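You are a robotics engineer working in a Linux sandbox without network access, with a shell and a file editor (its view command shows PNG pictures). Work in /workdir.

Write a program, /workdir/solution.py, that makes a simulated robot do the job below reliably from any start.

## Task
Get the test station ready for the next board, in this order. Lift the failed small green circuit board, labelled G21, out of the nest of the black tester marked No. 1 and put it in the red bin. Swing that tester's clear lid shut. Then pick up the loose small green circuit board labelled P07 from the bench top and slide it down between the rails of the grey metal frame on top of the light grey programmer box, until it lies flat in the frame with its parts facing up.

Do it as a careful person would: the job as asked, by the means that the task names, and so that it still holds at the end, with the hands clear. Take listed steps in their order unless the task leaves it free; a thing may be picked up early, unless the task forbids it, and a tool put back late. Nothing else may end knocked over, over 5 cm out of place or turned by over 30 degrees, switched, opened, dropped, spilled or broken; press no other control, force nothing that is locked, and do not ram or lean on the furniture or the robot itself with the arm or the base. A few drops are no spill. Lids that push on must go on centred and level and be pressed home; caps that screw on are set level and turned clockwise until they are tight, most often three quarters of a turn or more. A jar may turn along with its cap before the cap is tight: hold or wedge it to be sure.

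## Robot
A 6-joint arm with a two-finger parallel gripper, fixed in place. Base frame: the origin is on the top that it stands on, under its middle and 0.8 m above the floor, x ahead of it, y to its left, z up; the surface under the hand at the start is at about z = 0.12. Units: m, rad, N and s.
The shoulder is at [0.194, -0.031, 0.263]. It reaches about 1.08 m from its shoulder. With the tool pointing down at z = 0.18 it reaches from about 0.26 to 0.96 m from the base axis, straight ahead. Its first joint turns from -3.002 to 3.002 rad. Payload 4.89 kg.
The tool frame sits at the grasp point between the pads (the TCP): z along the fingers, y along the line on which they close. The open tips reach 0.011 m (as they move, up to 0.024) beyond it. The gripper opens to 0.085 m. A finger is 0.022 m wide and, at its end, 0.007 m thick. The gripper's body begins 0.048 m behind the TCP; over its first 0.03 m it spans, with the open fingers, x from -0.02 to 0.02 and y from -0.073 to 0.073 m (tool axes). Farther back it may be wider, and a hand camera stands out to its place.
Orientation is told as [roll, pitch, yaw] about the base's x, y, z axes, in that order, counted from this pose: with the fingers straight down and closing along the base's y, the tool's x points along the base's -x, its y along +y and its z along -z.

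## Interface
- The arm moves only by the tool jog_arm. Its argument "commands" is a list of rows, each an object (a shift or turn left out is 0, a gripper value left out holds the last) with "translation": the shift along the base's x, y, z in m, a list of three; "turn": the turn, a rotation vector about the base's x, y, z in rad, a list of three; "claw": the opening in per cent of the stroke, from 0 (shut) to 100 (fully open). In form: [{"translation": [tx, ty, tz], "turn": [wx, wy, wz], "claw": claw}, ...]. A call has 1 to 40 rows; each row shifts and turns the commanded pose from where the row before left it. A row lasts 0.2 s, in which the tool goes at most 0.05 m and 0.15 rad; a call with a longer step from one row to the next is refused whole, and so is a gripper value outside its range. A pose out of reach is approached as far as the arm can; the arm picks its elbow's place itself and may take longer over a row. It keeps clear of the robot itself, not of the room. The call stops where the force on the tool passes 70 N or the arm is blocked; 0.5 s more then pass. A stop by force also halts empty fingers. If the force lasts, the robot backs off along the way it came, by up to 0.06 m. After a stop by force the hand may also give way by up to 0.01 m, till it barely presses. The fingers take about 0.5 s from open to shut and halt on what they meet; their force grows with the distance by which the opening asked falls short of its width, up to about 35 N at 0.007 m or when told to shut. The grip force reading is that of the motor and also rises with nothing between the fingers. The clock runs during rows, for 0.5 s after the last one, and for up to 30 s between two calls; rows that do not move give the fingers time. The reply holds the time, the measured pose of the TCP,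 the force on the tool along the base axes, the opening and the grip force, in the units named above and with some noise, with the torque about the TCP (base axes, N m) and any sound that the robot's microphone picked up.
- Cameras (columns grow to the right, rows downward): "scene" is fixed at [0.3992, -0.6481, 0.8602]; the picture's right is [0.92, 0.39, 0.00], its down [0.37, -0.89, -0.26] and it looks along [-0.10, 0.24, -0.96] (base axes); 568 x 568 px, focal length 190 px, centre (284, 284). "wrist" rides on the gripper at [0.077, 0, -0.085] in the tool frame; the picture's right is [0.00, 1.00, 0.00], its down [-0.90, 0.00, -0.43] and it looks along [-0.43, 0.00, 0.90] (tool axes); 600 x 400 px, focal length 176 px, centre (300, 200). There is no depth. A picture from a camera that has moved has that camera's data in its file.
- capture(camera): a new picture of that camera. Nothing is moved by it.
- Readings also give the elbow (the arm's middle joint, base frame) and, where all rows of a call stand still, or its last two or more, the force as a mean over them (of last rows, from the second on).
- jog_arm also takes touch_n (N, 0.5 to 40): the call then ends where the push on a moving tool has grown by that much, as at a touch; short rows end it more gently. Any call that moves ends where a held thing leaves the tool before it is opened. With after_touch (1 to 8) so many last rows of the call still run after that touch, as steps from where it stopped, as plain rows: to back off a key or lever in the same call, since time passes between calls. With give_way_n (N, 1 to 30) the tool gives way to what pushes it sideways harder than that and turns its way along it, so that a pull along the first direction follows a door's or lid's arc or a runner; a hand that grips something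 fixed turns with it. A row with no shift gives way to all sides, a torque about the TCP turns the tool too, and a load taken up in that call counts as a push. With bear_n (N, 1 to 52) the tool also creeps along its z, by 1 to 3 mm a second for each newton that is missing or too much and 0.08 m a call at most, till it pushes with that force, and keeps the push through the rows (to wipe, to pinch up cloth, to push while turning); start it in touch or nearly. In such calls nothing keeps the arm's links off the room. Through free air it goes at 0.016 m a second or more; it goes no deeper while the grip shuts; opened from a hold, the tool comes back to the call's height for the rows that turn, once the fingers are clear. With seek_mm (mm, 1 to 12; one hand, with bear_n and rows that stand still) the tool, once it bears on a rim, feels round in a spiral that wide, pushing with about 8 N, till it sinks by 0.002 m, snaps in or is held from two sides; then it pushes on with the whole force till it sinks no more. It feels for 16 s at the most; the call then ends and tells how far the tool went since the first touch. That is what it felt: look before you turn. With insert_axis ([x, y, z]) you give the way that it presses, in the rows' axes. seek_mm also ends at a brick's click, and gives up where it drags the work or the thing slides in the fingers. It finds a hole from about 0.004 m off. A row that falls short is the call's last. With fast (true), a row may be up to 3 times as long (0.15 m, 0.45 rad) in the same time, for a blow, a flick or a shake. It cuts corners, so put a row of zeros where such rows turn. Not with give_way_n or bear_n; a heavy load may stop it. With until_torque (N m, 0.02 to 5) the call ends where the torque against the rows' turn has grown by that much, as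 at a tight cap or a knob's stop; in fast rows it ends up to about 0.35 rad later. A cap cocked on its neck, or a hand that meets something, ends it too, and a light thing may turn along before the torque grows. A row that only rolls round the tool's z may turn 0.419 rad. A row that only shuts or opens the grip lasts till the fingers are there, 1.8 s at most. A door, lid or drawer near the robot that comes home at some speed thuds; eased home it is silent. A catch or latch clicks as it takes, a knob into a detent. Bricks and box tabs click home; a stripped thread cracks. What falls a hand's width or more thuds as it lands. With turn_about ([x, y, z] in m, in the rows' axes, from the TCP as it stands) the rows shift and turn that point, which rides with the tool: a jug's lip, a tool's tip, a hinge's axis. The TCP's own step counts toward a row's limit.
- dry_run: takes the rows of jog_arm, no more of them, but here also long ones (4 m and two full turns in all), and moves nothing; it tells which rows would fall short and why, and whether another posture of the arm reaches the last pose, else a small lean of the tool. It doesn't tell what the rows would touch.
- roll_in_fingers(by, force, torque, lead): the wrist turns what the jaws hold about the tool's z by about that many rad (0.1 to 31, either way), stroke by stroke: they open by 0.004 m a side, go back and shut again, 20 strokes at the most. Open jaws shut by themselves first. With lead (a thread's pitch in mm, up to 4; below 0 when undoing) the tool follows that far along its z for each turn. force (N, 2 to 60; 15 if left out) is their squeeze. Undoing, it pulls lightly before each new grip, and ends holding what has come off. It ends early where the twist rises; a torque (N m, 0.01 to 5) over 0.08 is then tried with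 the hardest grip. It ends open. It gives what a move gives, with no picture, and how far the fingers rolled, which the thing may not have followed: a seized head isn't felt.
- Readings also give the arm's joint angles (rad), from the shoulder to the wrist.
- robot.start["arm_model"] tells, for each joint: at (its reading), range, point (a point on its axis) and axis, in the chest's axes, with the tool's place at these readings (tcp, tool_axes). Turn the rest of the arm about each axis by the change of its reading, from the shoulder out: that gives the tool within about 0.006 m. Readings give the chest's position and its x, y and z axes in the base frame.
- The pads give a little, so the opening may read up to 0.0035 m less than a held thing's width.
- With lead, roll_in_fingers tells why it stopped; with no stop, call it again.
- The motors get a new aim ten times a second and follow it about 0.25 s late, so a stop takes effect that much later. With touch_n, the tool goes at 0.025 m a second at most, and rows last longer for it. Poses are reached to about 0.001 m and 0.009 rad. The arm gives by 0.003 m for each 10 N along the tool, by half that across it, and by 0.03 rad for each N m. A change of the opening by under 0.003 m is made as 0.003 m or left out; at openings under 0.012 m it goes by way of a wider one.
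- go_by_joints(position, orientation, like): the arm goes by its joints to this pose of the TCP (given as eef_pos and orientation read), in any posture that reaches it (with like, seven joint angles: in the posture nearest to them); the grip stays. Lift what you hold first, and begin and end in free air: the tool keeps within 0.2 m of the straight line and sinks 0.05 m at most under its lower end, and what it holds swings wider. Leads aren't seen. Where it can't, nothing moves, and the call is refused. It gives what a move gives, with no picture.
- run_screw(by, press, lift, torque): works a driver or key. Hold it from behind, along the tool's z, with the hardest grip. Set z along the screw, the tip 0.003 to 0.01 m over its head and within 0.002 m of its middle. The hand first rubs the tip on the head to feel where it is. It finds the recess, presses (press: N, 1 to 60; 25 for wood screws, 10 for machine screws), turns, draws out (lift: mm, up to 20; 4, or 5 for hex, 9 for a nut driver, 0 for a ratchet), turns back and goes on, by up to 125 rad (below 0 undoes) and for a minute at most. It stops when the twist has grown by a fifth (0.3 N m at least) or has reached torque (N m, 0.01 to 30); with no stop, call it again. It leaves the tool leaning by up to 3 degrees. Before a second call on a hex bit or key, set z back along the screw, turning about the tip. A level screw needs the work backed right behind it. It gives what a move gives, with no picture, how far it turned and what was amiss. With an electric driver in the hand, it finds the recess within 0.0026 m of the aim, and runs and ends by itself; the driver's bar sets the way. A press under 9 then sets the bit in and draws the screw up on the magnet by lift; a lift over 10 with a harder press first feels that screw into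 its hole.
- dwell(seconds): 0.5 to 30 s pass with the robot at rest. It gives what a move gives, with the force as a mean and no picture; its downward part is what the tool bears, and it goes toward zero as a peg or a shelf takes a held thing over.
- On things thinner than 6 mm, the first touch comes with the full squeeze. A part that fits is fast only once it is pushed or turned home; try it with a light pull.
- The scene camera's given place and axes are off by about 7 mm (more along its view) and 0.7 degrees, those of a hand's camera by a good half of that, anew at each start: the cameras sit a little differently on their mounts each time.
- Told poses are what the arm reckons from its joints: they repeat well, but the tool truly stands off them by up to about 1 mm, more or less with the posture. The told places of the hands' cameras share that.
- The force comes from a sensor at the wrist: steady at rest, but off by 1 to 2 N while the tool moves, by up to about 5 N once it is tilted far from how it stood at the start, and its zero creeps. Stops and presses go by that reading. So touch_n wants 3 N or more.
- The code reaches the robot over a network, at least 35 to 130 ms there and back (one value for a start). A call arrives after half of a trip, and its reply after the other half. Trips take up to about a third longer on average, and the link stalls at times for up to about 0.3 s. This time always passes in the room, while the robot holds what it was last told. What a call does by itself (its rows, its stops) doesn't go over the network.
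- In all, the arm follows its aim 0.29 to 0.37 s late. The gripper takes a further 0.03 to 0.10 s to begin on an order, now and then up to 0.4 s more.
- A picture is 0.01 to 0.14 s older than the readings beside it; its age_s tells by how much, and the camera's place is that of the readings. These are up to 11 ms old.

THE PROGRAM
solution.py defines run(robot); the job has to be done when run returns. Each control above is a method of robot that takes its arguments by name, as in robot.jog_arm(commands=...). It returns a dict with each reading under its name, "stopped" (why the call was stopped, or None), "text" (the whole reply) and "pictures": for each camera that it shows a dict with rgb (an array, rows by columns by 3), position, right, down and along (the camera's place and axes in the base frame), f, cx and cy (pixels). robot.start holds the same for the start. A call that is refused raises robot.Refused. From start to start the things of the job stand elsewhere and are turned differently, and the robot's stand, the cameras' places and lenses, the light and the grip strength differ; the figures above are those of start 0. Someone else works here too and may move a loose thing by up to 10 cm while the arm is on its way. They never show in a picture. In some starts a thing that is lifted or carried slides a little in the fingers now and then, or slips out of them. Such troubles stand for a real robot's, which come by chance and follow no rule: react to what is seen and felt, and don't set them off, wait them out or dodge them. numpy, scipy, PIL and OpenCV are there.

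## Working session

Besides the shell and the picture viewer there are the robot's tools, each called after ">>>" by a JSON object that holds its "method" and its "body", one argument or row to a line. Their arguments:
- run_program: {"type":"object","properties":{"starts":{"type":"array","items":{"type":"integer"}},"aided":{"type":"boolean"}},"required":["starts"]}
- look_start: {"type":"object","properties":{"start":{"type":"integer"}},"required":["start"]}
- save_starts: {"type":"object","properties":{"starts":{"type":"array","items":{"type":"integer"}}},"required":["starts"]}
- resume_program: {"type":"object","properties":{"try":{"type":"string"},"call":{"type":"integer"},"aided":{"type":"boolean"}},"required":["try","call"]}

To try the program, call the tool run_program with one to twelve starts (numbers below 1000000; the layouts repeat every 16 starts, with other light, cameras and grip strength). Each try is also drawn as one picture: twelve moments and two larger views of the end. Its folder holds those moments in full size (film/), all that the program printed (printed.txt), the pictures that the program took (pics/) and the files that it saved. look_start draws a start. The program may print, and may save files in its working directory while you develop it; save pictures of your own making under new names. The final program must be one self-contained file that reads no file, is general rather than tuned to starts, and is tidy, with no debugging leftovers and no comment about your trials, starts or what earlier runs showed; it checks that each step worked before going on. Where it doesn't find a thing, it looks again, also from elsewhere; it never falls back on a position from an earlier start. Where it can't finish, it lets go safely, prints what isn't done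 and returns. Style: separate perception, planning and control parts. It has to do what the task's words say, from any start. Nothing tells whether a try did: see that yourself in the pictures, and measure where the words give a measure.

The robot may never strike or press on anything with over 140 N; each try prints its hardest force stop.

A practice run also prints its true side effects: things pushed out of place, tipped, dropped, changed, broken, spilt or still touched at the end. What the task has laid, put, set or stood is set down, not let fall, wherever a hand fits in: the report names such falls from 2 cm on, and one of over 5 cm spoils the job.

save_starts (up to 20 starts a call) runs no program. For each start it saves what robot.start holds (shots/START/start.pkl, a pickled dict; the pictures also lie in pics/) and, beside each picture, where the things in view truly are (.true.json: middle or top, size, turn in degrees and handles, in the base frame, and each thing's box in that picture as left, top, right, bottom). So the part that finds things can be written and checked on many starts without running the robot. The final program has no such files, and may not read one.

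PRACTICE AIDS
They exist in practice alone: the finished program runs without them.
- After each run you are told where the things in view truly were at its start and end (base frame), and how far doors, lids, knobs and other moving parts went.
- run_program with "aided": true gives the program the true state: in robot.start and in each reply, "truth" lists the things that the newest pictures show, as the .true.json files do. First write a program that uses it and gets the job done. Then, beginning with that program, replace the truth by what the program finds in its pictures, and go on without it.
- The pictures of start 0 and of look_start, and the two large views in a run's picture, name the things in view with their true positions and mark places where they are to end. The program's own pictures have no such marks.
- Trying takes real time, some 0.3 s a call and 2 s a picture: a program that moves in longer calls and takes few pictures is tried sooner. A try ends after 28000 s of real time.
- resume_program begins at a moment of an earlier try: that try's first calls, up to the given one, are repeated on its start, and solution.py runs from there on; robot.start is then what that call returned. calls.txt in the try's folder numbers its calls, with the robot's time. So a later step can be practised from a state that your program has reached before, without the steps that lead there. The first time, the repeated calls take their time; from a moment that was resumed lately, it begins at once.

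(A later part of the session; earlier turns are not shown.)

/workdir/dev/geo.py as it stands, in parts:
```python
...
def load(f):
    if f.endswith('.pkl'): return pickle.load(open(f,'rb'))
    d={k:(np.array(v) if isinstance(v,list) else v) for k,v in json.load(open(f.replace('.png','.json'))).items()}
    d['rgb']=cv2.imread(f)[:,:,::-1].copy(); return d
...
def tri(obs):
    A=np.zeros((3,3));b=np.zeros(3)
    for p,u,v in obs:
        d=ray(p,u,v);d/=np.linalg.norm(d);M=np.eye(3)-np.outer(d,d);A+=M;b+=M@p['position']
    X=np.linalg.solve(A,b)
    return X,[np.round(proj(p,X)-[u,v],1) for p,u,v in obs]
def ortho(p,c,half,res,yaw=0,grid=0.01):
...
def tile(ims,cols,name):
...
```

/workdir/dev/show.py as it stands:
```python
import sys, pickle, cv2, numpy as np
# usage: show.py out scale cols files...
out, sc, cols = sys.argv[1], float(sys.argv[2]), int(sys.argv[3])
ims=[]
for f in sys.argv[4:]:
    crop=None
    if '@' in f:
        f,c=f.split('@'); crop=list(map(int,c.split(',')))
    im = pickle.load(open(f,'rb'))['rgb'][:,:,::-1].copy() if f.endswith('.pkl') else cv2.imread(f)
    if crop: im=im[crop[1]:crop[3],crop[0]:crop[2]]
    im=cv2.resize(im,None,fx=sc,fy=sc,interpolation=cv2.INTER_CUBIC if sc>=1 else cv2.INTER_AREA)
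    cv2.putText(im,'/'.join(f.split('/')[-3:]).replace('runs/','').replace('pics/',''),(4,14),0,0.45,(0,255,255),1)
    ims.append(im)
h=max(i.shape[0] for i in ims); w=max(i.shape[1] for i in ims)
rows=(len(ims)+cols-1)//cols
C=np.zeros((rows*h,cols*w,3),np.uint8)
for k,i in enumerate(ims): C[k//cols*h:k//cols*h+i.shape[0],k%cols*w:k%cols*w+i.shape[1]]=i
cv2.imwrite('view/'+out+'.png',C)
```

View /workdir/view/a.png

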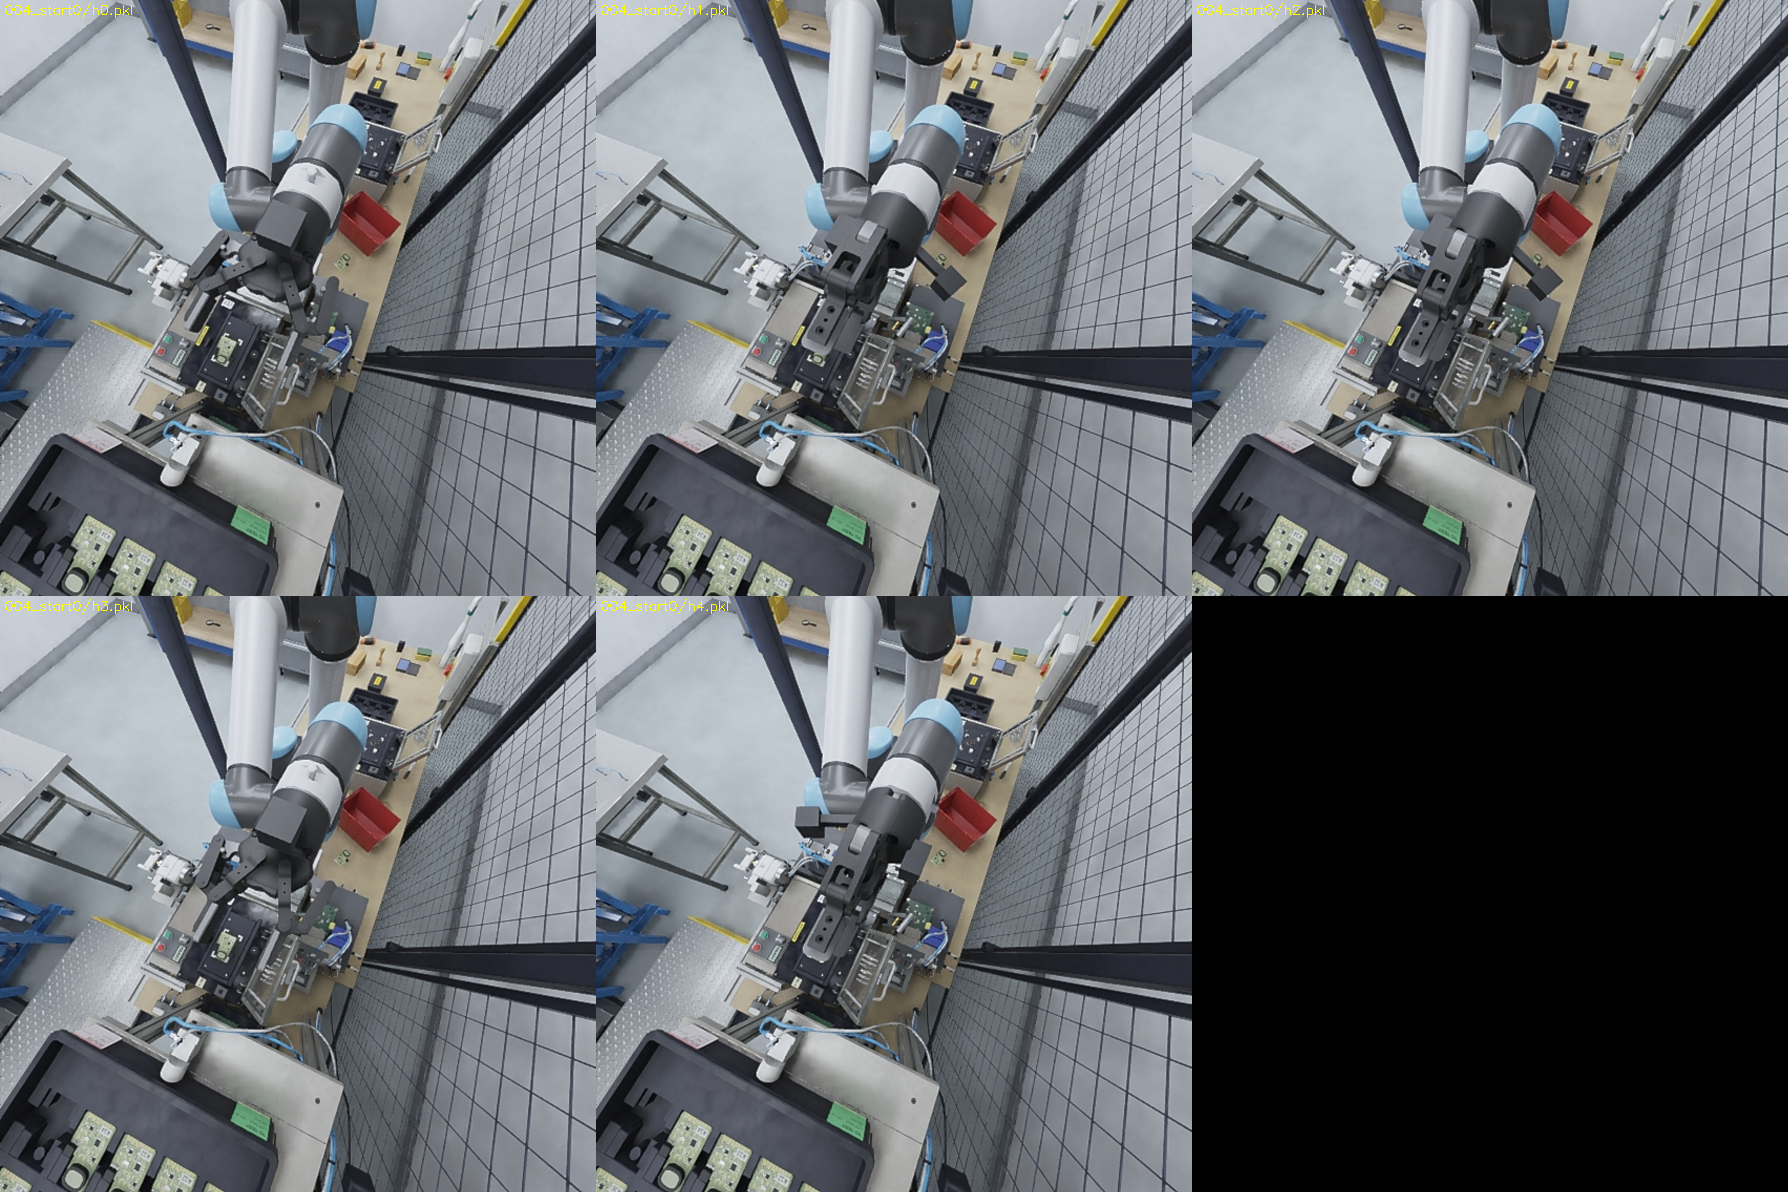

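View /workdir/view/b.png

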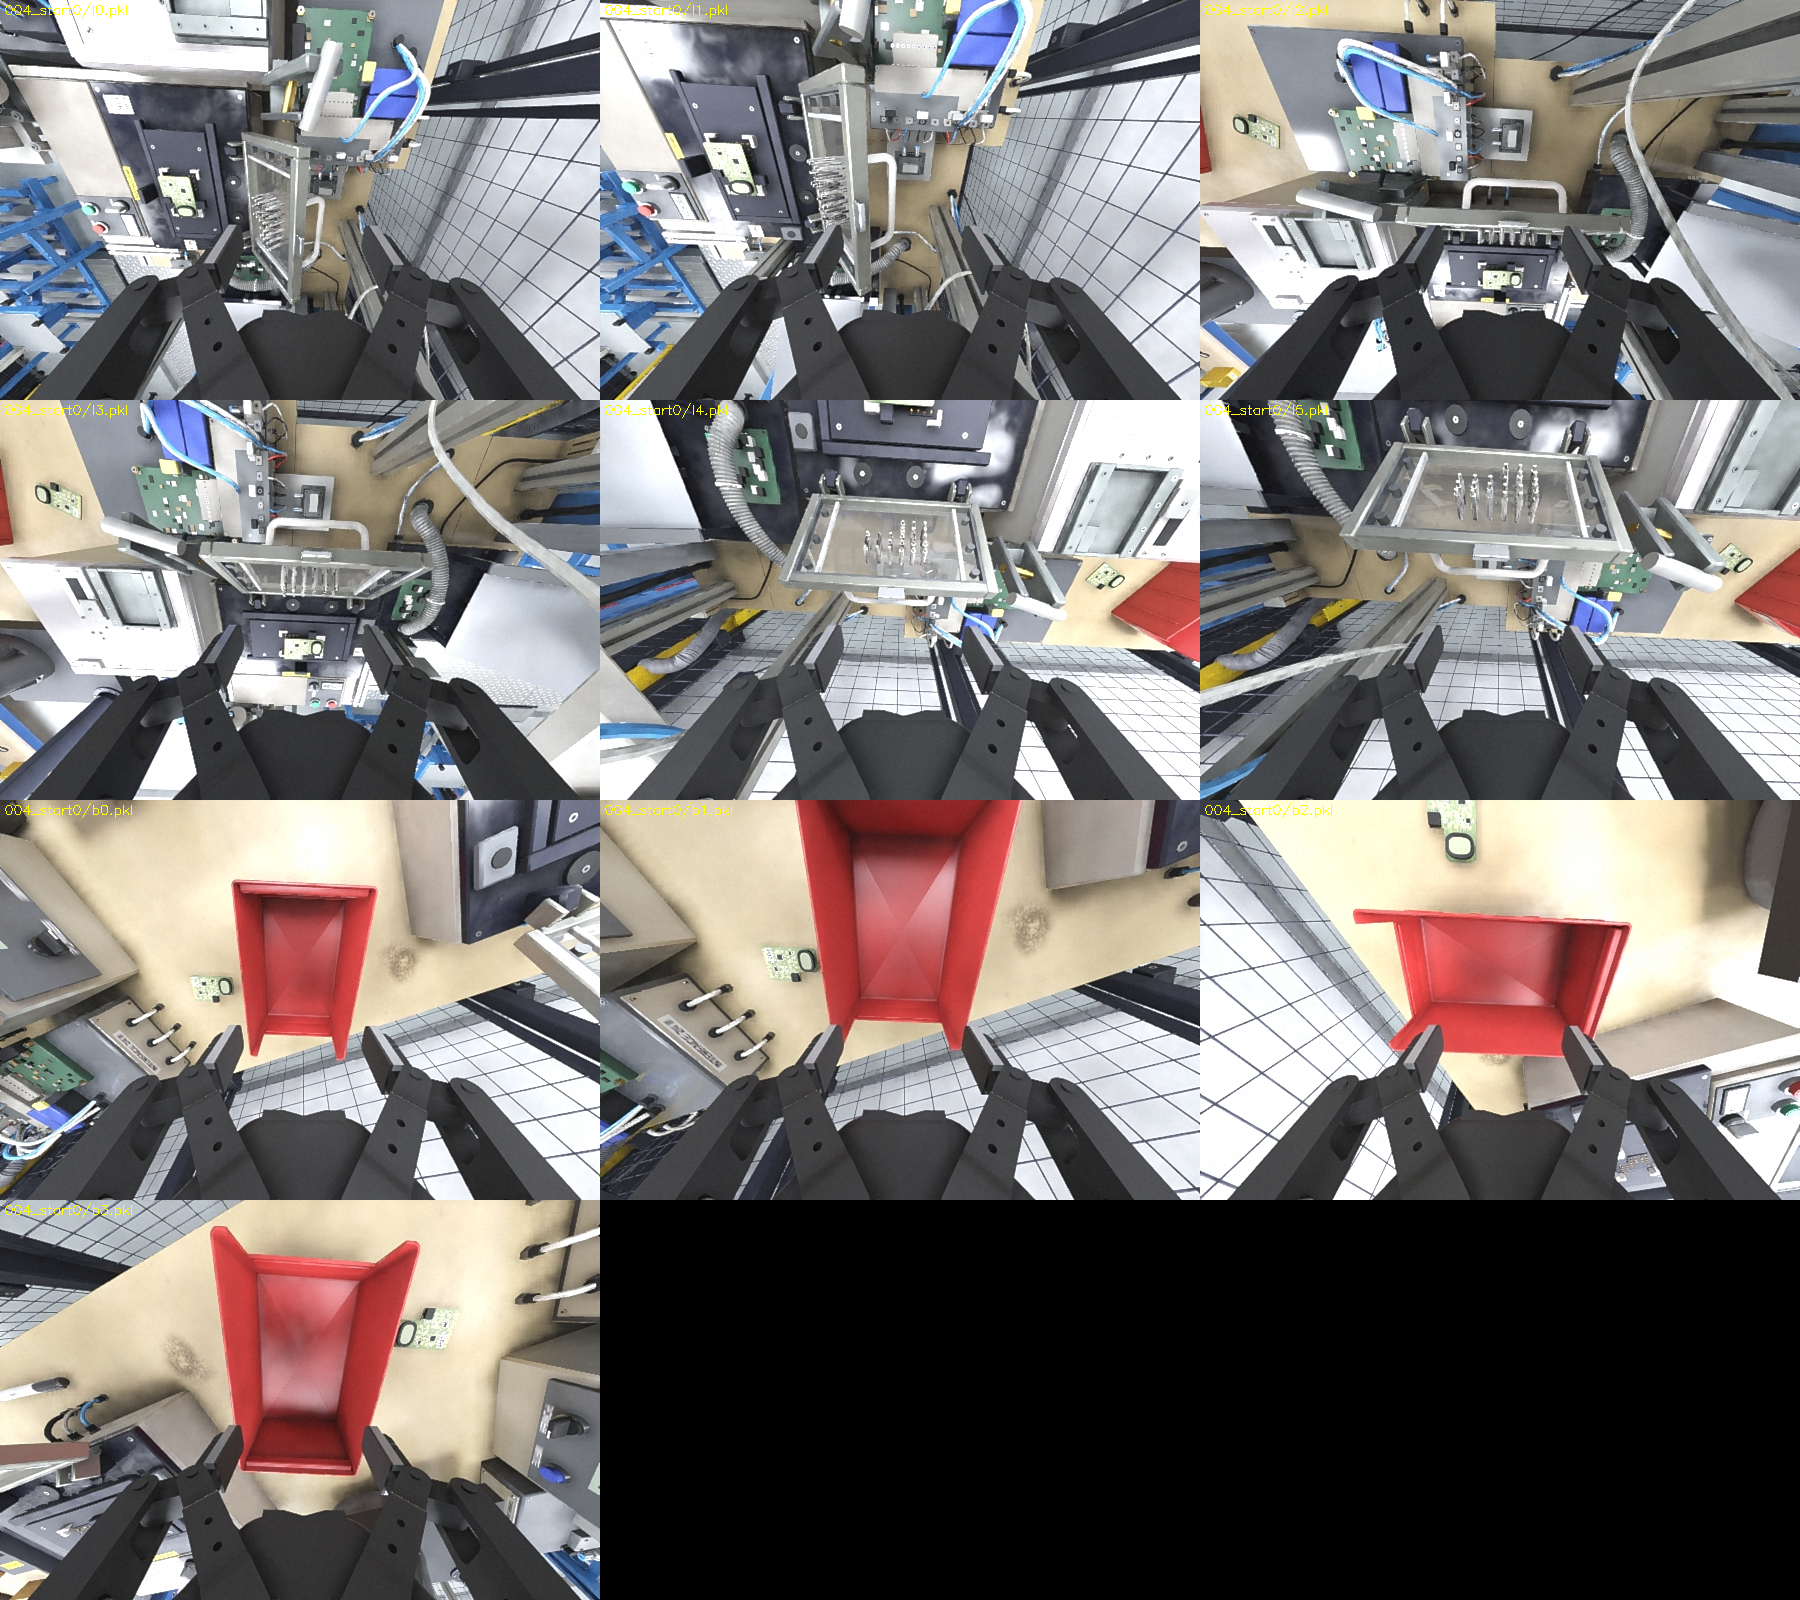

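```bash
cd /workdir; cat > /tmp/t.py <<'EOF'
import sys; sys.path.insert(0,'/workdir/dev')
from geo import *
R='/workdir/runs/004_start0/'
ims=[]
for k in ['h1','h4','h3']:
    p=load(R+k+'.pkl'); e=np.array([0.3418,-0.6532,0.6553])
    p['rgb']=(255*(p['rgb']/255.)**0.6).astype(np.uint8)
    ims.append(ortho(p,e+[0,0.08,0],0.125,0.0005,0))
for k,z in [('b0',.125),('b3',.125),('b3',.003)]:
    p=load(R+k+'.pkl')
    ims.append(ortho(p,[0.461,0.007,z],0.125,0.0005,64))
tile(ims,3,'a')
EOF
python3 /tmp/t.py && echo ok
```

```text
ok
```

View /workdir/view/a.png

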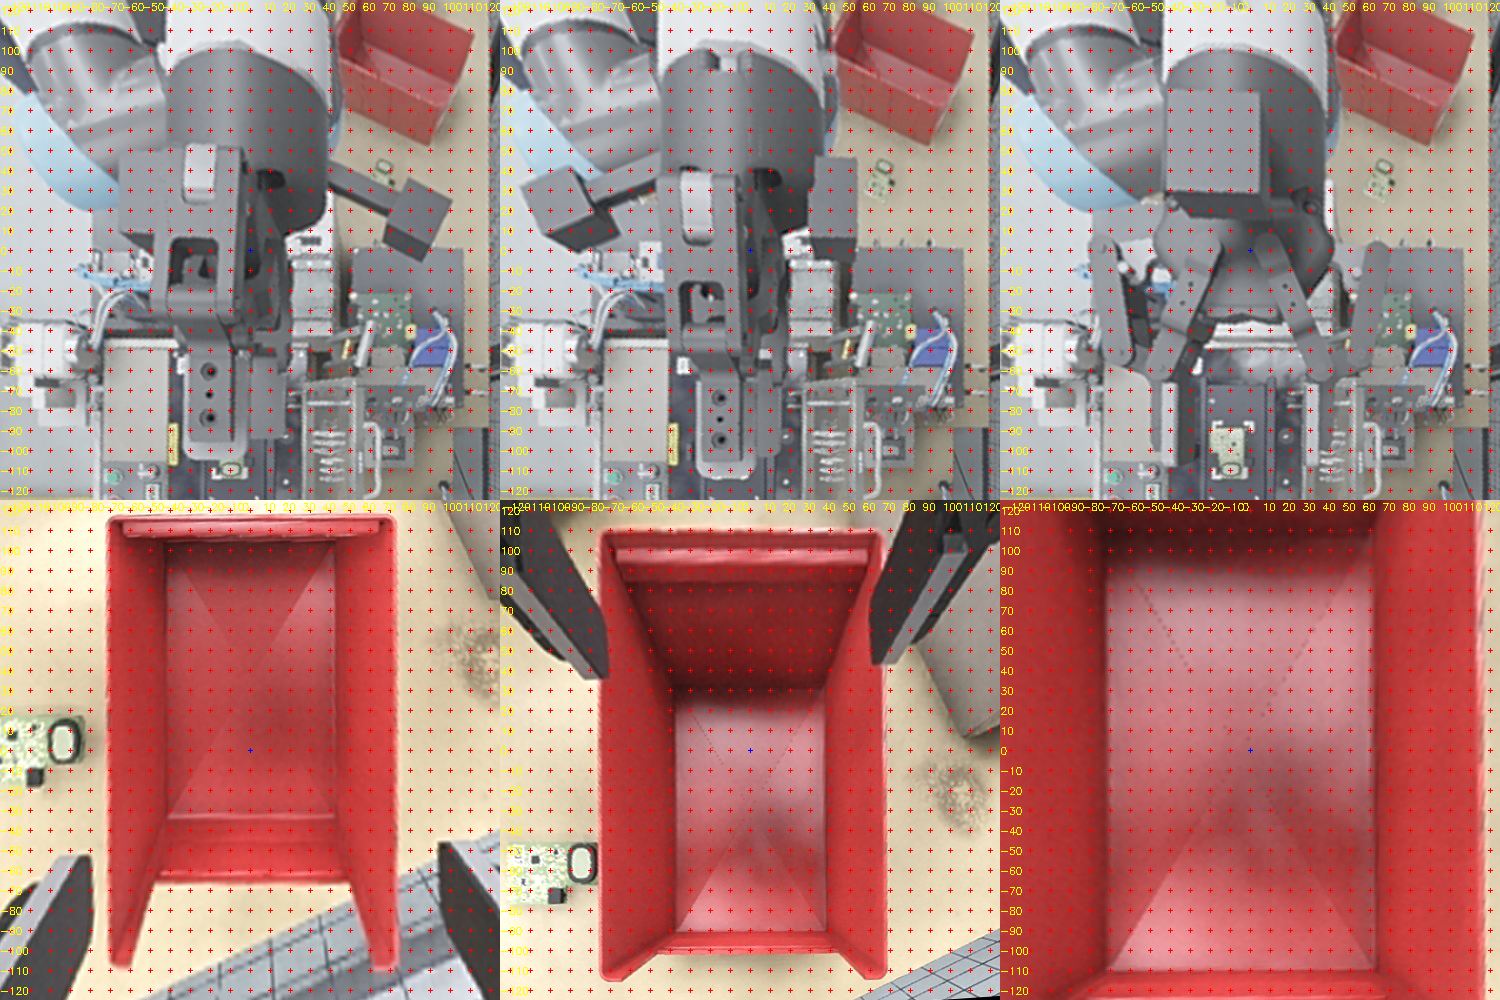

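```bash
cd /workdir; cat > dev/base.py <<'EOF'
import numpy as np, pickle, json
from scipy.spatial.transform import Rotation as Rot
R0 = np.diag([-1.0, 1.0, -1.0])
def rot_of(rpy): return Rot.from_euler('xyz', rpy).as_matrix() @ R0
def ori(yaw=0, pitch=0, roll=0):
    return Rot.from_euler('z', yaw, degrees=True).as_matrix() @ Rot.from_euler('xy', [roll, pitch], degrees=True).as_matrix() @ R0
class Arm:
    def __init__(s, robot):
        s.r = robot; s.n = 0; s.take(robot.start)
    def take(s, rep):
        s.last = rep; s.p = np.array(rep['eef_pos']); s.R = rot_of(rep['orientation'])
    def note(s, rep, tag=''):
        s.take(rep)
        if tag: print(tag, 't=%.1f' % rep['time'], rep['eef_pos'], rep['orientation'], 'F', rep['force'], 'M', rep['moment'], 'op', rep['opening'], rep['gripper_force'], (rep['stopped'] or '')[:60], [l for l in rep['text'].split('\n') if 'sound' in l or 'heard' in l] or '')
    def rows(s, p0, Ra, p, R, claw=None, step=0.045, ang=0.14):
        d = np.array(p) - p0; w = Rot.from_matrix(R @ Ra.T).as_rotvec()
        n = max(1, int(np.ceil(max(np.linalg.norm(d) / step, np.linalg.norm(w) / ang))))
        rows = [dict(translation=list(map(float, d / n)), turn=list(map(float, w / n))) for _ in range(n)]
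        if claw is not None:
            for r in rows: r['claw'] = claw
        return rows
    def go(s, p, R=None, claw=None, step=0.045, ang=0.14, tag='', **kw):
        R = s.R if R is None else R
        rows = s.rows(s.p, s.R, p, R, claw, step, ang)
        for i in range(0, len(rows), 40):
            rep = s.r.jog_arm(commands=rows[i:i+40], **kw)
            if rep['stopped']: break
        s.note(rep, tag or ('stop' if rep['stopped'] else ''))
        return rep
    def by(s, d, **kw): return s.go(s.p + np.array(d), **kw)
    def grip(s, claw, n=1, tag=''):
        rep = s.r.jog_arm(commands=[dict(claw=claw)] * n); s.note(rep, tag); return rep
    def wait(s, tag='w', t=0.5):
        rep = s.r.dwell(seconds=t); s.note(rep, tag); return rep
    def snap(s, name, cam='wrist'):
        rep = s.r.capture(camera=cam)
        pic = dict(rep['pictures'][cam]); pic['truth'] = rep.get('truth'); pic['eef'] = s.last['eef_pos']; pic['ori'] = s.last['orientation']; pic['opening'] = s.last['opening']
        if name: pickle.dump(pic, open(f'{name}.pkl', 'wb'))
        return pic
    def truth(s, name, cam='wrist'):
        return [{k: v for k, v in t.items() if k in ('centre', 'yaw', 'tilt', 'now', 'foot_top_z', 'handles')} for t in s.snap(None, cam)['truth'] if t['name'] == name]
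EOF
cat > dev/e3.py <<'EOF'
def probe(a, x, y, z0, z1, tag, R):
    a.go([x, y, z0], R)
    a.go([x, y, z1], R, step=0.002, touch_n=3, tag=tag)
    a.wait('   ')
    a.go([x, y, z0], R)
def run(robot):
    a = Arm(robot)
    a.go([0.28, -0.45, 0.35], ori(0), claw=0)
    probe(a, 0.285, -0.455, 0.24, 0.20, 'pocket', ori(0))
    probe(a, 0.300, -0.422, 0.24, 0.20, 'rail', ori(0))
    probe(a, 0.328, -0.481, 0.24, 0.20, 'key', ori(0))
    probe(a, 0.2555, -0.462, 0.24, 0.20, 'endrail', ori(-90))
    probe(a, 0.2, -0.44, 0.24, 0.19, 'box', ori(0))
    a.go([0.33, -0.17, 0.3], ori(0))
    for c in (0, 45, 66, 76, 86, 100):
        a.go([0.35, -0.16, 0.04], ori(0), claw=c); a.grip(c)
        probe(a, 0.35, -0.16, 0.033, 0.0, 'bench %d' % c, ori(0))
    a.go([0.33, -0.17, 0.3], ori(0))
    a.go([0.461, 0.007, 0.3], ori(-26), claw=0)
    a.go([0.461, 0.007, 0.13], ori(-26))
    a.go([0.461, 0.007, 0.0], ori(-26), step=0.004, touch_n=3, tag='bin'); a.wait()
    a.go([0.461, 0.007, 0.3], ori(-26))
EOF
cat dev/base.py dev/e3.py > solution.py
R=runs/004_start0; python3 dev/show.py a 2.5 2 $R/l1.pkl@150,40,450,310 $R/l2.pkl@160,130,460,300 $R/l0.pkl@170,60,470,310 $R/l5.pkl@130,20,440,200
```

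```text
(no output)
```

>>> {"method": "run_program", "body": {
  "starts": [0],
  "aided": true
}}

```text
start 0: the program ran to its end; ended at 94 s after 64 calls; force stops 0; side effects: none; picture: runs/005_start0/film.png
truly, at the start (base frame, m): circuit board middle [0.164, -0.728, 0.147], turned 180.0 degrees; reject bin middle [0.461, 0.007, 0.063], turned 64.0 degrees; far tester lid middle [0.35, -0.727, 0.202], turned to 128.0 degrees (shut 0.0, open 128.0); circuit board middle [0.436, -0.177, 0.005], turned -26.0 degrees; programmer nest top [0.301, -0.462, 0.204], turned -90.0 degrees
truly, at the end (base frame, m): circuit board middle [0.164, -0.728, 0.147], turned 180.0 degrees; reject bin middle [0.461, 0.007, 0.063], turned 64.0 degrees; far tester lid middle [0.35, -0.727, 0.202], turned to 128.0 degrees (shut 0.0, open 128.0); circuit board middle [0.436, -0.177, 0.005], turned -26.0 degrees; programmer nest top [0.301, -0.462, 0.204], turned -90.0 degrees; near tester lid middle [0.541, 0.363, 0.202], turned to 128.0 degrees (shut 0.0, open 128.0); programmer power switch middle [0.285, -0.266, 0.103], turned to 90.0 degrees (shut 0.0, open 90.0); near tester probe nest middle [0.366, 0.374, 0.129], slid to -0.0 (shut 0.0, open 0.004); thing middle [0.48, -0.323, 0.028], turned 180.0 degrees; thing middle [0.425, -0.323, 0.028], turned 180.0 degrees; thing middle [0.535, -0.323, 0.028], turned 180.0 degrees; programmer write button middle [0.195, -0.271, 0.103], slid to -0.0 (shut 0.0, open 0.004); near tester power switch middle [0.216, 0.327, 0.136], turned to 90.0 degrees (shut 0.0, open 90.0)
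truly, parts that move: far tester lid turns from 0 (shut) to 128 (open) degrees: 128 at the start, 128 to 128 on the way, 128 at the end; far tester probe nest slides from 0 (shut) to 4 (open) mm: -0 at the start, -0 to -0 on the way, -0 at the end; far tester power switch turns from 0 (shut) to 90 (open) degrees: 90 at the start, 90 to 90 on the way, 90 at the end; far tester start button slides from 0 (shut) to 4 (open) mm: -0 at the start, -0 to -0 on the way, -0 at the end; turner head turns from 0 (shut) to 180 (open) degrees: 0 at the start, 0 to 0 on the way, 0 at the end; near tester lid turns from 0 (shut) to 128 (open) degrees: 128 at the start, 128 to 128 on the way, 128 at the end; near tester probe nest slides from 0 (shut) to 4 (open) mm: -0 at the start, -0 to -0 on the way, -0 at the end; near tester power switch turns from 0 (shut) to 90 (open) degrees: 90 at the start, 90 to 90 on the way, 90 at the end
7.7 stopped in row 4: the force on the tool changed by as much a 
    t=22.3 [0.2557, -0.4621, 0.2358] [-0.001, 0.002, -1.573] F [-0.3, 0.2, 0.6] M [-0.04, -0.04, -0.02] op 0.0 28.5  
box t=29.0 [0.1999, -0.4403, 0.2239] [-0.002, 0.004, 0.001] F [0.4, 0.3, 0.8] M [-0.01, 0.02, 0.02] op 0.0 28.0 stopped in row 10: the force on the tool changed by as much  
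    t=30.1 [0.1999, -0.4402, 0.224] [-0.003, 0.004, 0.001] F [0.6, 0.8, 0.7] M [-0.11, 0.08, 0.01] op 0.0 28.1  
bench 0 t=38.7 [0.3501, -0.1598, 0.0238] [-0.003, -0.002, 0.0] F [-0.9, 1.2, 4.0] M [-0.05, -0.01, 0.0] op 0.0 28.1 stopped in row 7: the force on the tool changed by as much a 
    t=39.8 [0.3501, -0.1598, 0.0238] [-0.003, -0.002, 0.0] F [-0.5, 0.3, 0.1] M [-0.03, -0.06, -0.01] op 0.0 28.2  
bench 45 t=45.5 [0.3502, -0.16, 0.0228] [-0.007, 0.005, 0.0] F [0.0, 0.5, 0.9] M [-0.05, 0.0, 0.0] op 0.038 0.3 stopped in row 8: the force on the tool changed by as much a 
    t=46.6 [0.3502, -0.16, 0.0228] [-0.007, 0.005, 0.0] F [-0.4, 0.2, 0.5] M [0.0, -0.08, 0.01] op 0.038 0.2  
bench 66 t=53.3 [0.3502, -0.16, 0.0199] [0.002, 0.007, 0.0] F [-0.4, 0.2, 1.5] M [0.01, -0.08, -0.01] op 0.0559 0.1 stopped in row 9: the force on the tool changed by as much a 
    t=54.3 [0.3502, -0.1601, 0.0199] [0.002, 0.007, 0.0] F [-0.5, 0.0, 0.9] M [0.03, -0.05, -0.01] op 0.0559 0.0  
bench 76 t=60.6 [0.35, -0.1601, 0.0178] [0.002, 0.007, 0.0] F [0.2, 0.3, 0.6] M [-0.03, 0.01, 0.0] op 0.0649 0.2 stopped in row 10: the force on the tool changed by as much  
    t=61.6 [0.35, -0.1601, 0.0178] [0.002, 0.007, 0.0] F [0.3, 0.6, 0.7] M [-0.06, 0.01, 0.01] op 0.0649 0.0  
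bench 86 t=68.8 [0.3503, -0.1606, 0.0155] [-0.002, 0.0, 0.002] F [-0.3, 0.2, 1.2] M [0.03, -0.04, 0.02] op 0.0731 0.3 stopped in row 11: the force on the tool changed by as much  
    t=69.8 [0.3503, -0.1606, 0.0155] [-0.003, 0.0, 0.002] F [-0.1, 0.3, 1.2] M [0.02, -0.03, 0.0] op 0.0731 0.1  
bench 100 t=77.4 [0.3506, -0.1604, 0.0108] [0.0, 0.002, -0.007] F [0.1, -0.3, 0.7] M [0.0, -0.01, 0.01] op 0.0851 0.4 stopped in row 13: the force on the tool changed by as much  
    t=78.4 [0.3505, -0.1604, 0.0108] [0.002, 0.002, -0.005] F [0.0, -0.6, 0.6] M [0.04, -0.03, 0.02] op 0.0851 0.0  
bin t=90.8 [0.4612, 0.0064, 0.0279] [0.005, 0.0, -0.454] F [0.0, -0.1, 0.7] M [0.0, -0.05, 0.04] op 0.0 28.6 stopped in row 29: the force on the tool changed by as much  
w t=91.8 [0.4612, 0.0064, 0.0279] [0.005, 0.0, -0.454] F [-0.1, 0.1, 0.0] M [0.0, -0.01, 0.03] op 0.0 28.1
```

View /workdir/view/a.png

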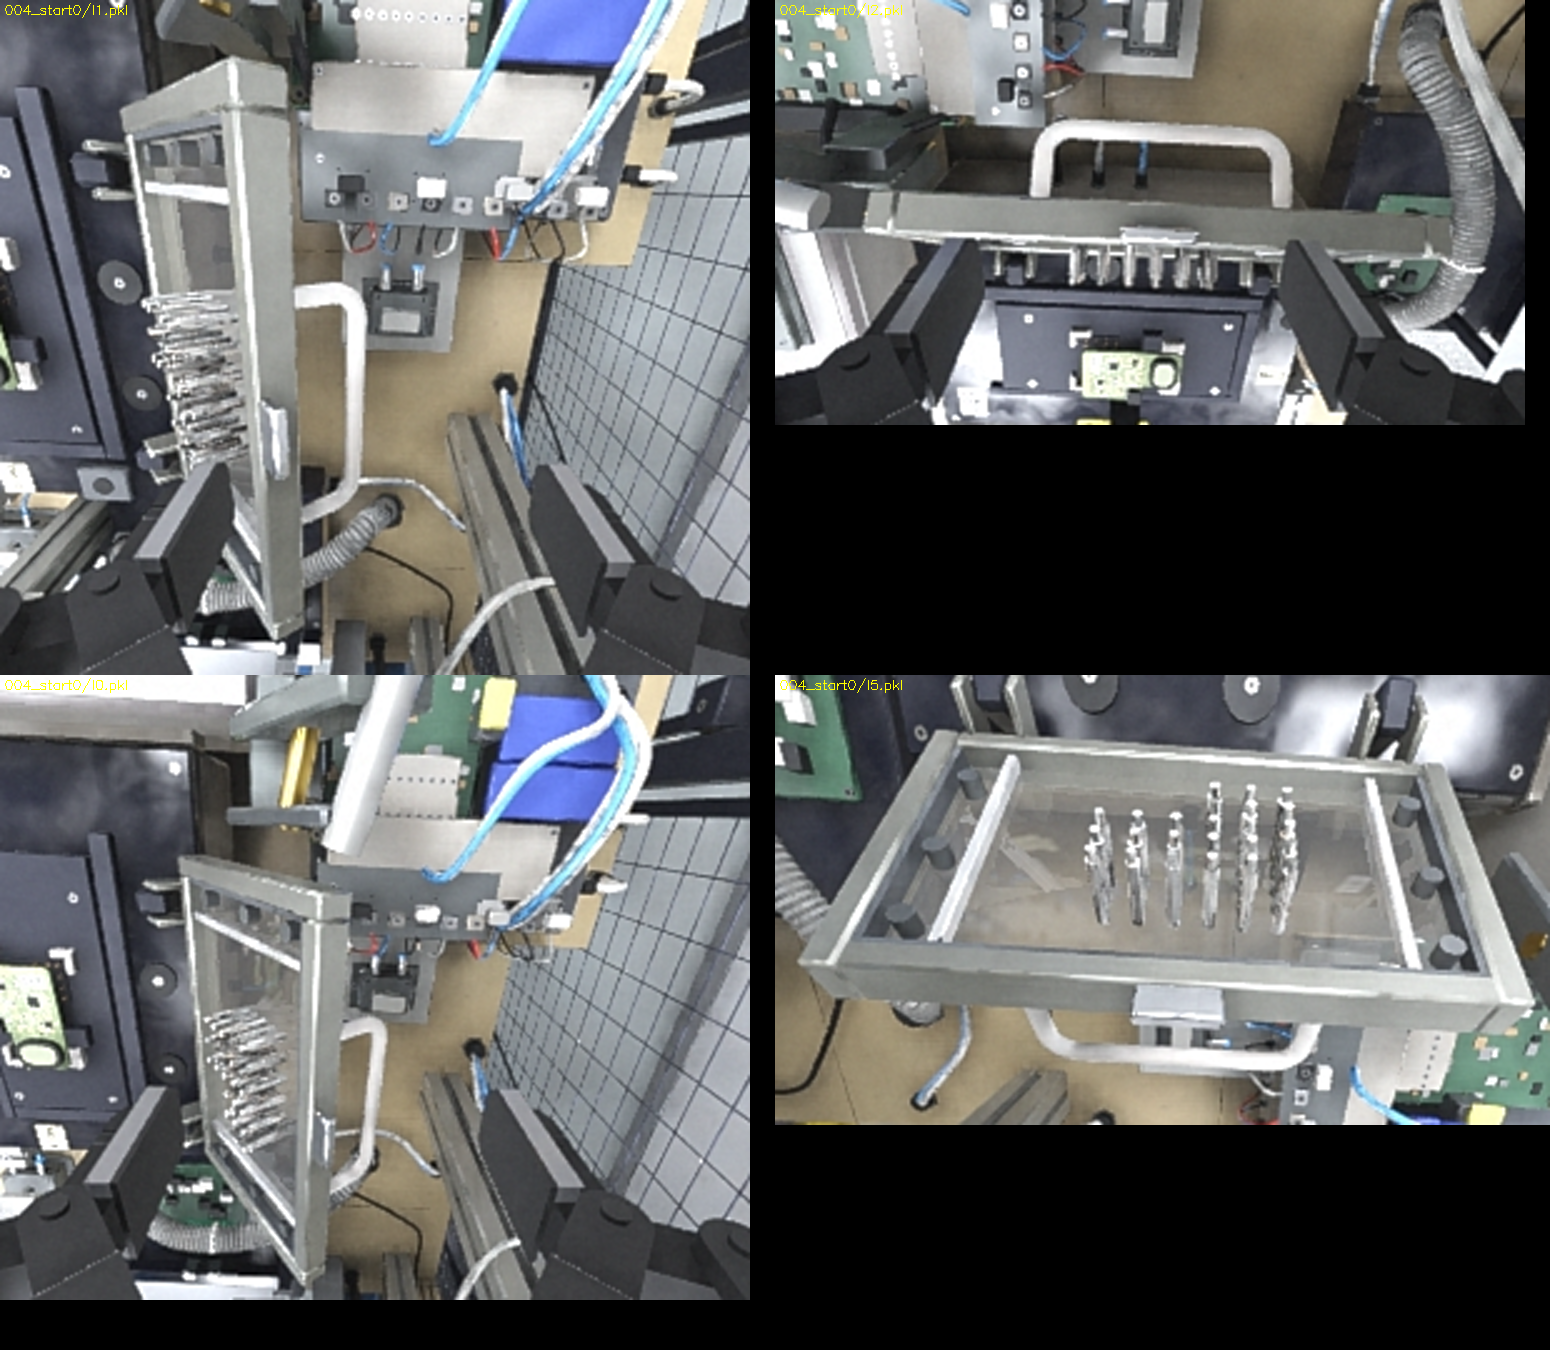

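```bash
cd /workdir; head -10 runs/005_start0/printed.txt | cut -c1-130; cat > /tmp/t.py <<'EOF'
import sys; sys.path.insert(0,'/workdir/dev')
from geo import *
R='/workdir/runs/004_start0/'
P={k:load(R+f'l{k}.pkl') for k in range(6)}
l1=lambda u,v:(P[1],150+u/2.5,40+v/2.5); l2=lambda u,v:(P[2],160+(u-775)/2.5,130+v/2.5)
l0=lambda u,v:(P[0],170+u/2.5,60+(v-675)/2.5); l5=lambda u,v:(P[5],130+(u-775)/2.5,20+(v-675)/2.5)
piv=np.array([0.275,-0.73,0.145])
def shut(X):
    d=X-piv; a=np.radians(128); return np.array([d[0]*np.cos(a)-d[2]*np.sin(a),d[1],d[0]*np.sin(a)+d[2]*np.cos(a)])
for n,o in [('free +y inner',[l1(233,60),l0(320,893),l5(1530,1000)]),('free +y outer',[l1(287,67),l0(350,897),l5(1510,1033)]),('free -y inner',[l1(277,637),l0(303,1282),l5(803,961)]),
  ('hinge +y inner',[l1(122,109),l0(180,857),l5(1440,765)]),('handle +y corner',[l1(351,297),l0(374,1027),l2(1048,134),l5(1298,1056)]),('handle -y corner',[l1(349,493),l0(364,1172),l2(1275,143),l5(1050,1047)]),
  ('leg +y',[l1(295,295),l2(1040,195)]),('latch',[l1(283,412),l0(331,1123),l5(1222,1018)]),('lever end',[l0(350,845),l2(820,210)])]:
    X,r=tri(o); print(n,X,'shut rel pivot',shut(X),np.abs(r).max())
EOF
python3 /tmp/t.py
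```

```text
pocket t=5.8 [0.2851, -0.4551, 0.228] [0.001, -0.002, -0.002] F [-0.3, 0.5, 1.0] M [-0.05, -0.02, 0.0] op 0.0 28.4 stopped in row 
    t=6.8 [0.2851, -0.4551, 0.228] [0.0, -0.002, -0.002] F [-0.5, 0.4, 0.5] M [-0.05, -0.04, 0.0] op 0.0 28.1  
rail t=10.1 [0.2999, -0.4217, 0.2359] [0.0, -0.002, 0.0] F [-0.2, -0.1, 0.7] M [0.0, -0.04, 0.0] op 0.0 28.2 stopped in row 4: the
    t=11.2 [0.2999, -0.4217, 0.2359] [0.0, -0.002, 0.0] F [-0.3, 0.2, 0.5] M [-0.01, -0.03, 0.0] op 0.0 27.8  
key t=14.7 [0.3285, -0.4811, 0.236] [0.002, 0.0, 0.0] F [-0.4, -0.3, 0.7] M [0.03, -0.05, 0.03] op 0.0 27.9 stopped in row 4: the 
    t=15.8 [0.3285, -0.4811, 0.236] [0.002, 0.0, 0.0] F [-0.5, 0.3, 0.3] M [-0.03, -0.06, 0.02] op 0.0 28.4  
endrail t=21.3 [0.2557, -0.4621, 0.2358] [-0.001, 0.002, -1.573] F [-0.2, 0.1, 0.9] M [0.01, -0.01, -0.01] op 0.0 27.7 stopped in 
    t=22.3 [0.2557, -0.4621, 0.2358] [-0.001, 0.002, -1.573] F [-0.3, 0.2, 0.6] M [-0.04, -0.04, -0.02] op 0.0 28.5  
box t=29.0 [0.1999, -0.4403, 0.2239] [-0.002, 0.004, 0.001] F [0.4, 0.3, 0.8] M [-0.01, 0.02, 0.02] op 0.0 28.0 stopped in row 10:
    t=30.1 [0.1999, -0.4402, 0.224] [-0.003, 0.004, 0.001] F [0.6, 0.8, 0.7] M [-0.11, 0.08, 0.01] op 0.0 28.1  
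free +y inner [ 0.3853 -0.6061  0.257 ] shut rel pivot [-0.1561  0.1239  0.0179] 2.7
free +y outer [ 0.3983 -0.6069  0.2538] shut rel pivot [-0.1616  0.1231  0.0302] 3.7
free -y inner [ 0.3845 -0.8493  0.256 ] shut rel pivot [-0.1549 -0.1193  0.0179] 2.3
hinge +y inner [ 0.2949 -0.6063  0.142 ] shut rel pivot [-0.0099  0.1237  0.0175] 3.2
handle +y corner [ 0.4175 -0.6778  0.2286] shut rel pivot [-0.1536  0.0522  0.0608] 4.2
handle -y corner [ 0.419  -0.78    0.2276] shut rel pivot [-0.1538 -0.05    0.0626] 2.6
leg +y [ 0.3968 -0.6771  0.2412] shut rel pivot [-0.1509  0.0529  0.0368] 1.9
latch [ 0.3952 -0.7111  0.2681] shut rel pivot [-0.171   0.0189  0.0189] 4.1
lever end [ 0.3947 -0.5904  0.2558] shut rel pivot [-0.161   0.1396  0.0261] 3.0
```

```bash
cd /workdir; cat > dev/e4.py <<'EOF'
def run(robot):
    a = Arm(robot)
    lid = [t for t in robot.start['truth'] if t['name'] == 'far tester lid'][0]
    piv = np.array(lid['pivot']); piv[1] += 0.002
    def bar(ang):
        t = np.radians(158.2 - ang); return piv + 0.169 * np.array([np.cos(t), 0, np.sin(t)])
    def tool(beta, yaw=-90, lean=0):
        return Rot.from_euler('y', beta, degrees=True).as_matrix() @ Rot.from_euler('x', -lean, degrees=True).as_matrix() @ ori(yaw)
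    a.go([piv[0] + 0.05, piv[1] + 0.1, 0.40], ori(-90), claw=24, tag='a')
    for beta in (0, 10, 20, 30, 38):
        for lean in (0, 15):
            R = tool(beta, -90, lean); p = bar(128) - R[:, 2] * 0.06
            w = Rot.from_matrix(R @ a.R.T).as_rotvec()
            print(beta, lean, robot.dry_run(commands=[dict(translation=list(p - a.p), turn=list(w))])['text'][:150])
    R = tool(25); z = R[:, 2]
    a.go(bar(128) - z * 0.09, R, tag='pre'); a.snap('p0'); a.snap('s0', 'scene')
    a.go(bar(128) - z * 0.014, R, step=0.005, touch_n=4, tag='in'); a.snap('p1')
    a.grip(0, tag='grip'); a.snap('p2')
    for ang in (120, 110, 100, 90, 80, 70, 60, 45, 30, 20, 10, 5, 2, 0):
        R = tool(25 * max(0, (ang - 60) / 68)); z = R[:, 2]
        a.go(bar(ang) - z * 0.014, R, step=0.01); a.wait('%d' % ang); print('     ', a.truth('far tester lid'))
        if ang in (90, 70, 30):
            a.grip(20); a.wait('loose', 1); print('     ', a.truth('far tester lid')); a.grip(0)
    a.snap('p3')
    a.by([0, 0, -0.006], step=0.001, touch_n=15, tag='press'); print('     ', a.truth('far tester lid'))
    a.grip(30, tag='open')
    a.by([0, 0, 0.08], tag='up'); a.snap('p4'); print('     ', a.truth('far tester lid'))
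EOF
cat dev/base.py dev/e4.py > solution.py
```

```text
(no output)
```

>>> {"method": "run_program", "body": {
  "starts": [3],
  "aided": true
}}

```text
start 3: the program ran to its end; ended at 62 s after 79 calls; force stops 0; side effects: none; picture: runs/006_start3/film.png
truly, at the start (base frame, m): circuit board middle [0.164, -0.778, 0.147], turned 180.0 degrees; reject bin middle [0.362, 0.022, 0.063], turned 132.0 degrees; far tester lid middle [0.35, -0.777, 0.202], turned to 128.0 degrees (shut 0.0, open 128.0); circuit board middle [0.405, -0.171, 0.005], turned 120.0 degrees; programmer nest top [0.301, -0.512, 0.204], turned -90.0 degrees
truly, at the end (base frame, m): circuit board middle [0.164, -0.778, 0.143], turned 180.0 degrees; reject bin middle [0.362, 0.022, 0.063], turned 132.0 degrees; far tester lid middle [0.186, -0.777, 0.176], turned to 4.4 degrees (shut 0.0, open 128.0); circuit board middle [0.405, -0.171, 0.005], turned 120.0 degrees; programmer nest top [0.301, -0.512, 0.204], turned -90.0 degrees; far tester probe nest middle [0.175, -0.766, 0.125], slid to 0.004 (shut 0.0, open 0.004); far tester power switch middle [0.026, -0.813, 0.136], turned to 90.0 degrees (shut 0.0, open 90.0); far tester start button middle [-0.038, -0.822, 0.131], slid to -0.0 (shut 0.0, open 0.004); far tester reset button middle [-0.038, -0.868, 0.131], slid to -0.0 (shut 0.0, open 0.004); tray clamp pad middle [0.282, -0.951, 0.439], slid to -0.0 (shut 0.0, open 0.02); air shut-off lever middle [0.112, -1.043, 0.084], turned to 0.0 degrees (shut 0.0, open 90.0); circuit board middle [0.213, -1.098, 0.442], turned -180.0 degrees; circuit board middle [0.288, -1.097, 0.442], turned -179.0 degrees; thing middle [0.45, -0.772, 0.045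], turned -180.0 degrees; turner head middle [-0.224, -0.616, 0.154], turned to 0.0 degrees (shut 0.0, open 180.0); turner jaw middle [-0.241, -0.567, 0.155], slid to -0.0 (shut 0.0, open 0.009)
truly, parts that move: far tester lid turns from 0 (shut) to 128 (open) degrees: 128 at the start, 4.4 to 128 on the way, 4.4 at the end; tray clamp pad slides from 0 (shut) to 20 (open) mm: -0 at the start, -0 to -0 on the way, -0 at the end; far tester probe nest slides from 0 (shut) to 4 (open) mm: -0 at the start, -0 to 4 on the way, 4 at the end; far tester power switch turns from 0 (shut) to 90 (open) degrees: 90 at the start, 90 to 90 on the way, 90 at the end; far tester start button slides from 0 (shut) to 4 (open) mm: -0 at the start, -0 to -0 on the way, -0 at the end; far tester reset button slides from 0 (shut) to 4 (open) mm: -0 at the start, -0 to -0 on the way, -0 at the end; turner head turns from 0 (shut) to 180 (open) degrees: 0 at the start, 0 to 0 on the way, 0 at the end; turner jaw slides from 0 (shut) to 9 (open) mm: -0 at the start, -0 to -0 on the way, -0 at the end
     [{'centre': [0.28, -0.777, 0.239], 'handles': [[0.304, -0.778, 0.312]], 'now': 78.1}]
60 t=36.2 [0.2491, -0.7785, 0.3244] [-0.007, -0.005, -1.571] F [-1.5, 1.0, 7.2] M [0.1, 0.1, 0.0] op 0.0 27.5  
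      [{'centre': [0.262, -0.777, 0.239], 'handles': [[0.273, -0.778, 0.314]], 'now': 67.5}]
45 t=39.0 [0.21, -0.7784, 0.3106] [0.005, 0.004, -1.571] F [-1.0, -0.4, 0.0] M [0.05, 0.08, 0.0] op 0.0 26.9  
      [{'centre': [0.238, -0.777, 0.232], 'handles': [[0.228, -0.778, 0.308]], 'now': 52.0}]
30 t=41.8 [0.1702, -0.7779, 0.2913] [-0.002, -0.002, -1.571] F [-1.2, -0.3, -0.3] M [0.03, 0.06, -0.02] op 0.0 27.9  
      [{'centre': [0.217, -0.777, 0.22], 'handles': [[0.188, -0.778, 0.29]], 'now': 37.1}]
loose t=44.4 [0.1683, -0.7781, 0.2932] [-0.002, -0.003, -1.573] F [-4.7, -0.1, 3.6] M [0.06, -0.06, -0.04] op 0.016 0.1  
      [{'centre': [0.221, -0.777, 0.222], 'handles': [[0.195, -0.778, 0.294]], 'now': 40.1}]
20 t=47.9 [0.1482, -0.7784, 0.2719] [-0.005, 0.002, -1.566] F [-5.0, -0.2, 3.8] M [0.05, 0.0, -0.02] op 0.0 24.0  
      [{'centre': [0.206, -0.777, 0.209], 'handles': [[0.166, -0.778, 0.274]], 'now': 28.0}]
10 t=50.3 [0.1292, -0.7786, 0.2497] [0.004, -0.002, -1.573] F [-9.9, 1.4, 6.0] M [0.06, -0.05, -0.05] op 0.0 25.5  
      [{'centre': [0.196, -0.777, 0.197], 'handles': [[0.147, -0.778, 0.255]], 'now': 18.8}]
5 t=52.5 [0.1206, -0.7787, 0.2381] [0.005, -0.005, -1.575] F [-19.4, 1.2, 11.5] M [-0.02, -0.18, 0.01] op 0.0 25.9  
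      [{'centre': [0.192, -0.777, 0.191], 'handles': [[0.138, -0.778, 0.244]], 'now': 14.1}]
2 t=54.7 [0.1157, -0.7786, 0.2307] [0.0, -0.007, -1.571] F [-30.7, -1.3, 17.9] M [0.08, -0.32, 0.0] op 0.0 25.6  
      [{'centre': [0.19, -0.777, 0.186], 'handles': [[0.133, -0.778, 0.237]], 'now': 11.1}]
0 t=56.7 [0.1125, -0.7785, 0.2253] [-0.002, 0.0, -1.569] F [-44.1, -0.8, 23.6] M [-0.03, -0.51, 0.05] op 0.0 26.1  
      [{'centre': [0.189, -0.777, 0.183], 'handles': [[0.13, -0.778, 0.232]], 'now': 9.0}]
press t=58.9 [0.1097, -0.7786, 0.2202] [-0.002, 0.002, -1.566] F [-51.9, 0.2, 26.2] M [0.12, -0.62, 0.32] op 0.0 25.9  
      [{'centre': [0.187, -0.777, 0.18], 'handles': [[0.127, -0.778, 0.227]], 'now': 7.1}]
open t=61.0 [0.0997, -0.7785, 0.2243] [0.009, 0.0, -1.567] F [-23.5, 5.1, 9.4] M [0.0, -0.36, 0.04] op 0.0224 0.1  
up t=62.1 [0.1302, -0.776, 0.2863] [-0.002, 0.014, -1.568] F [-0.1, 0.3, -0.1] M [-0.04, -0.01, -0.02] op 0.026 0.0  
      [{'centre': [0.186, -0.777, 0.176], 'handles': [[0.123, -0.778, 0.22]], 'now': 4.4}]
```

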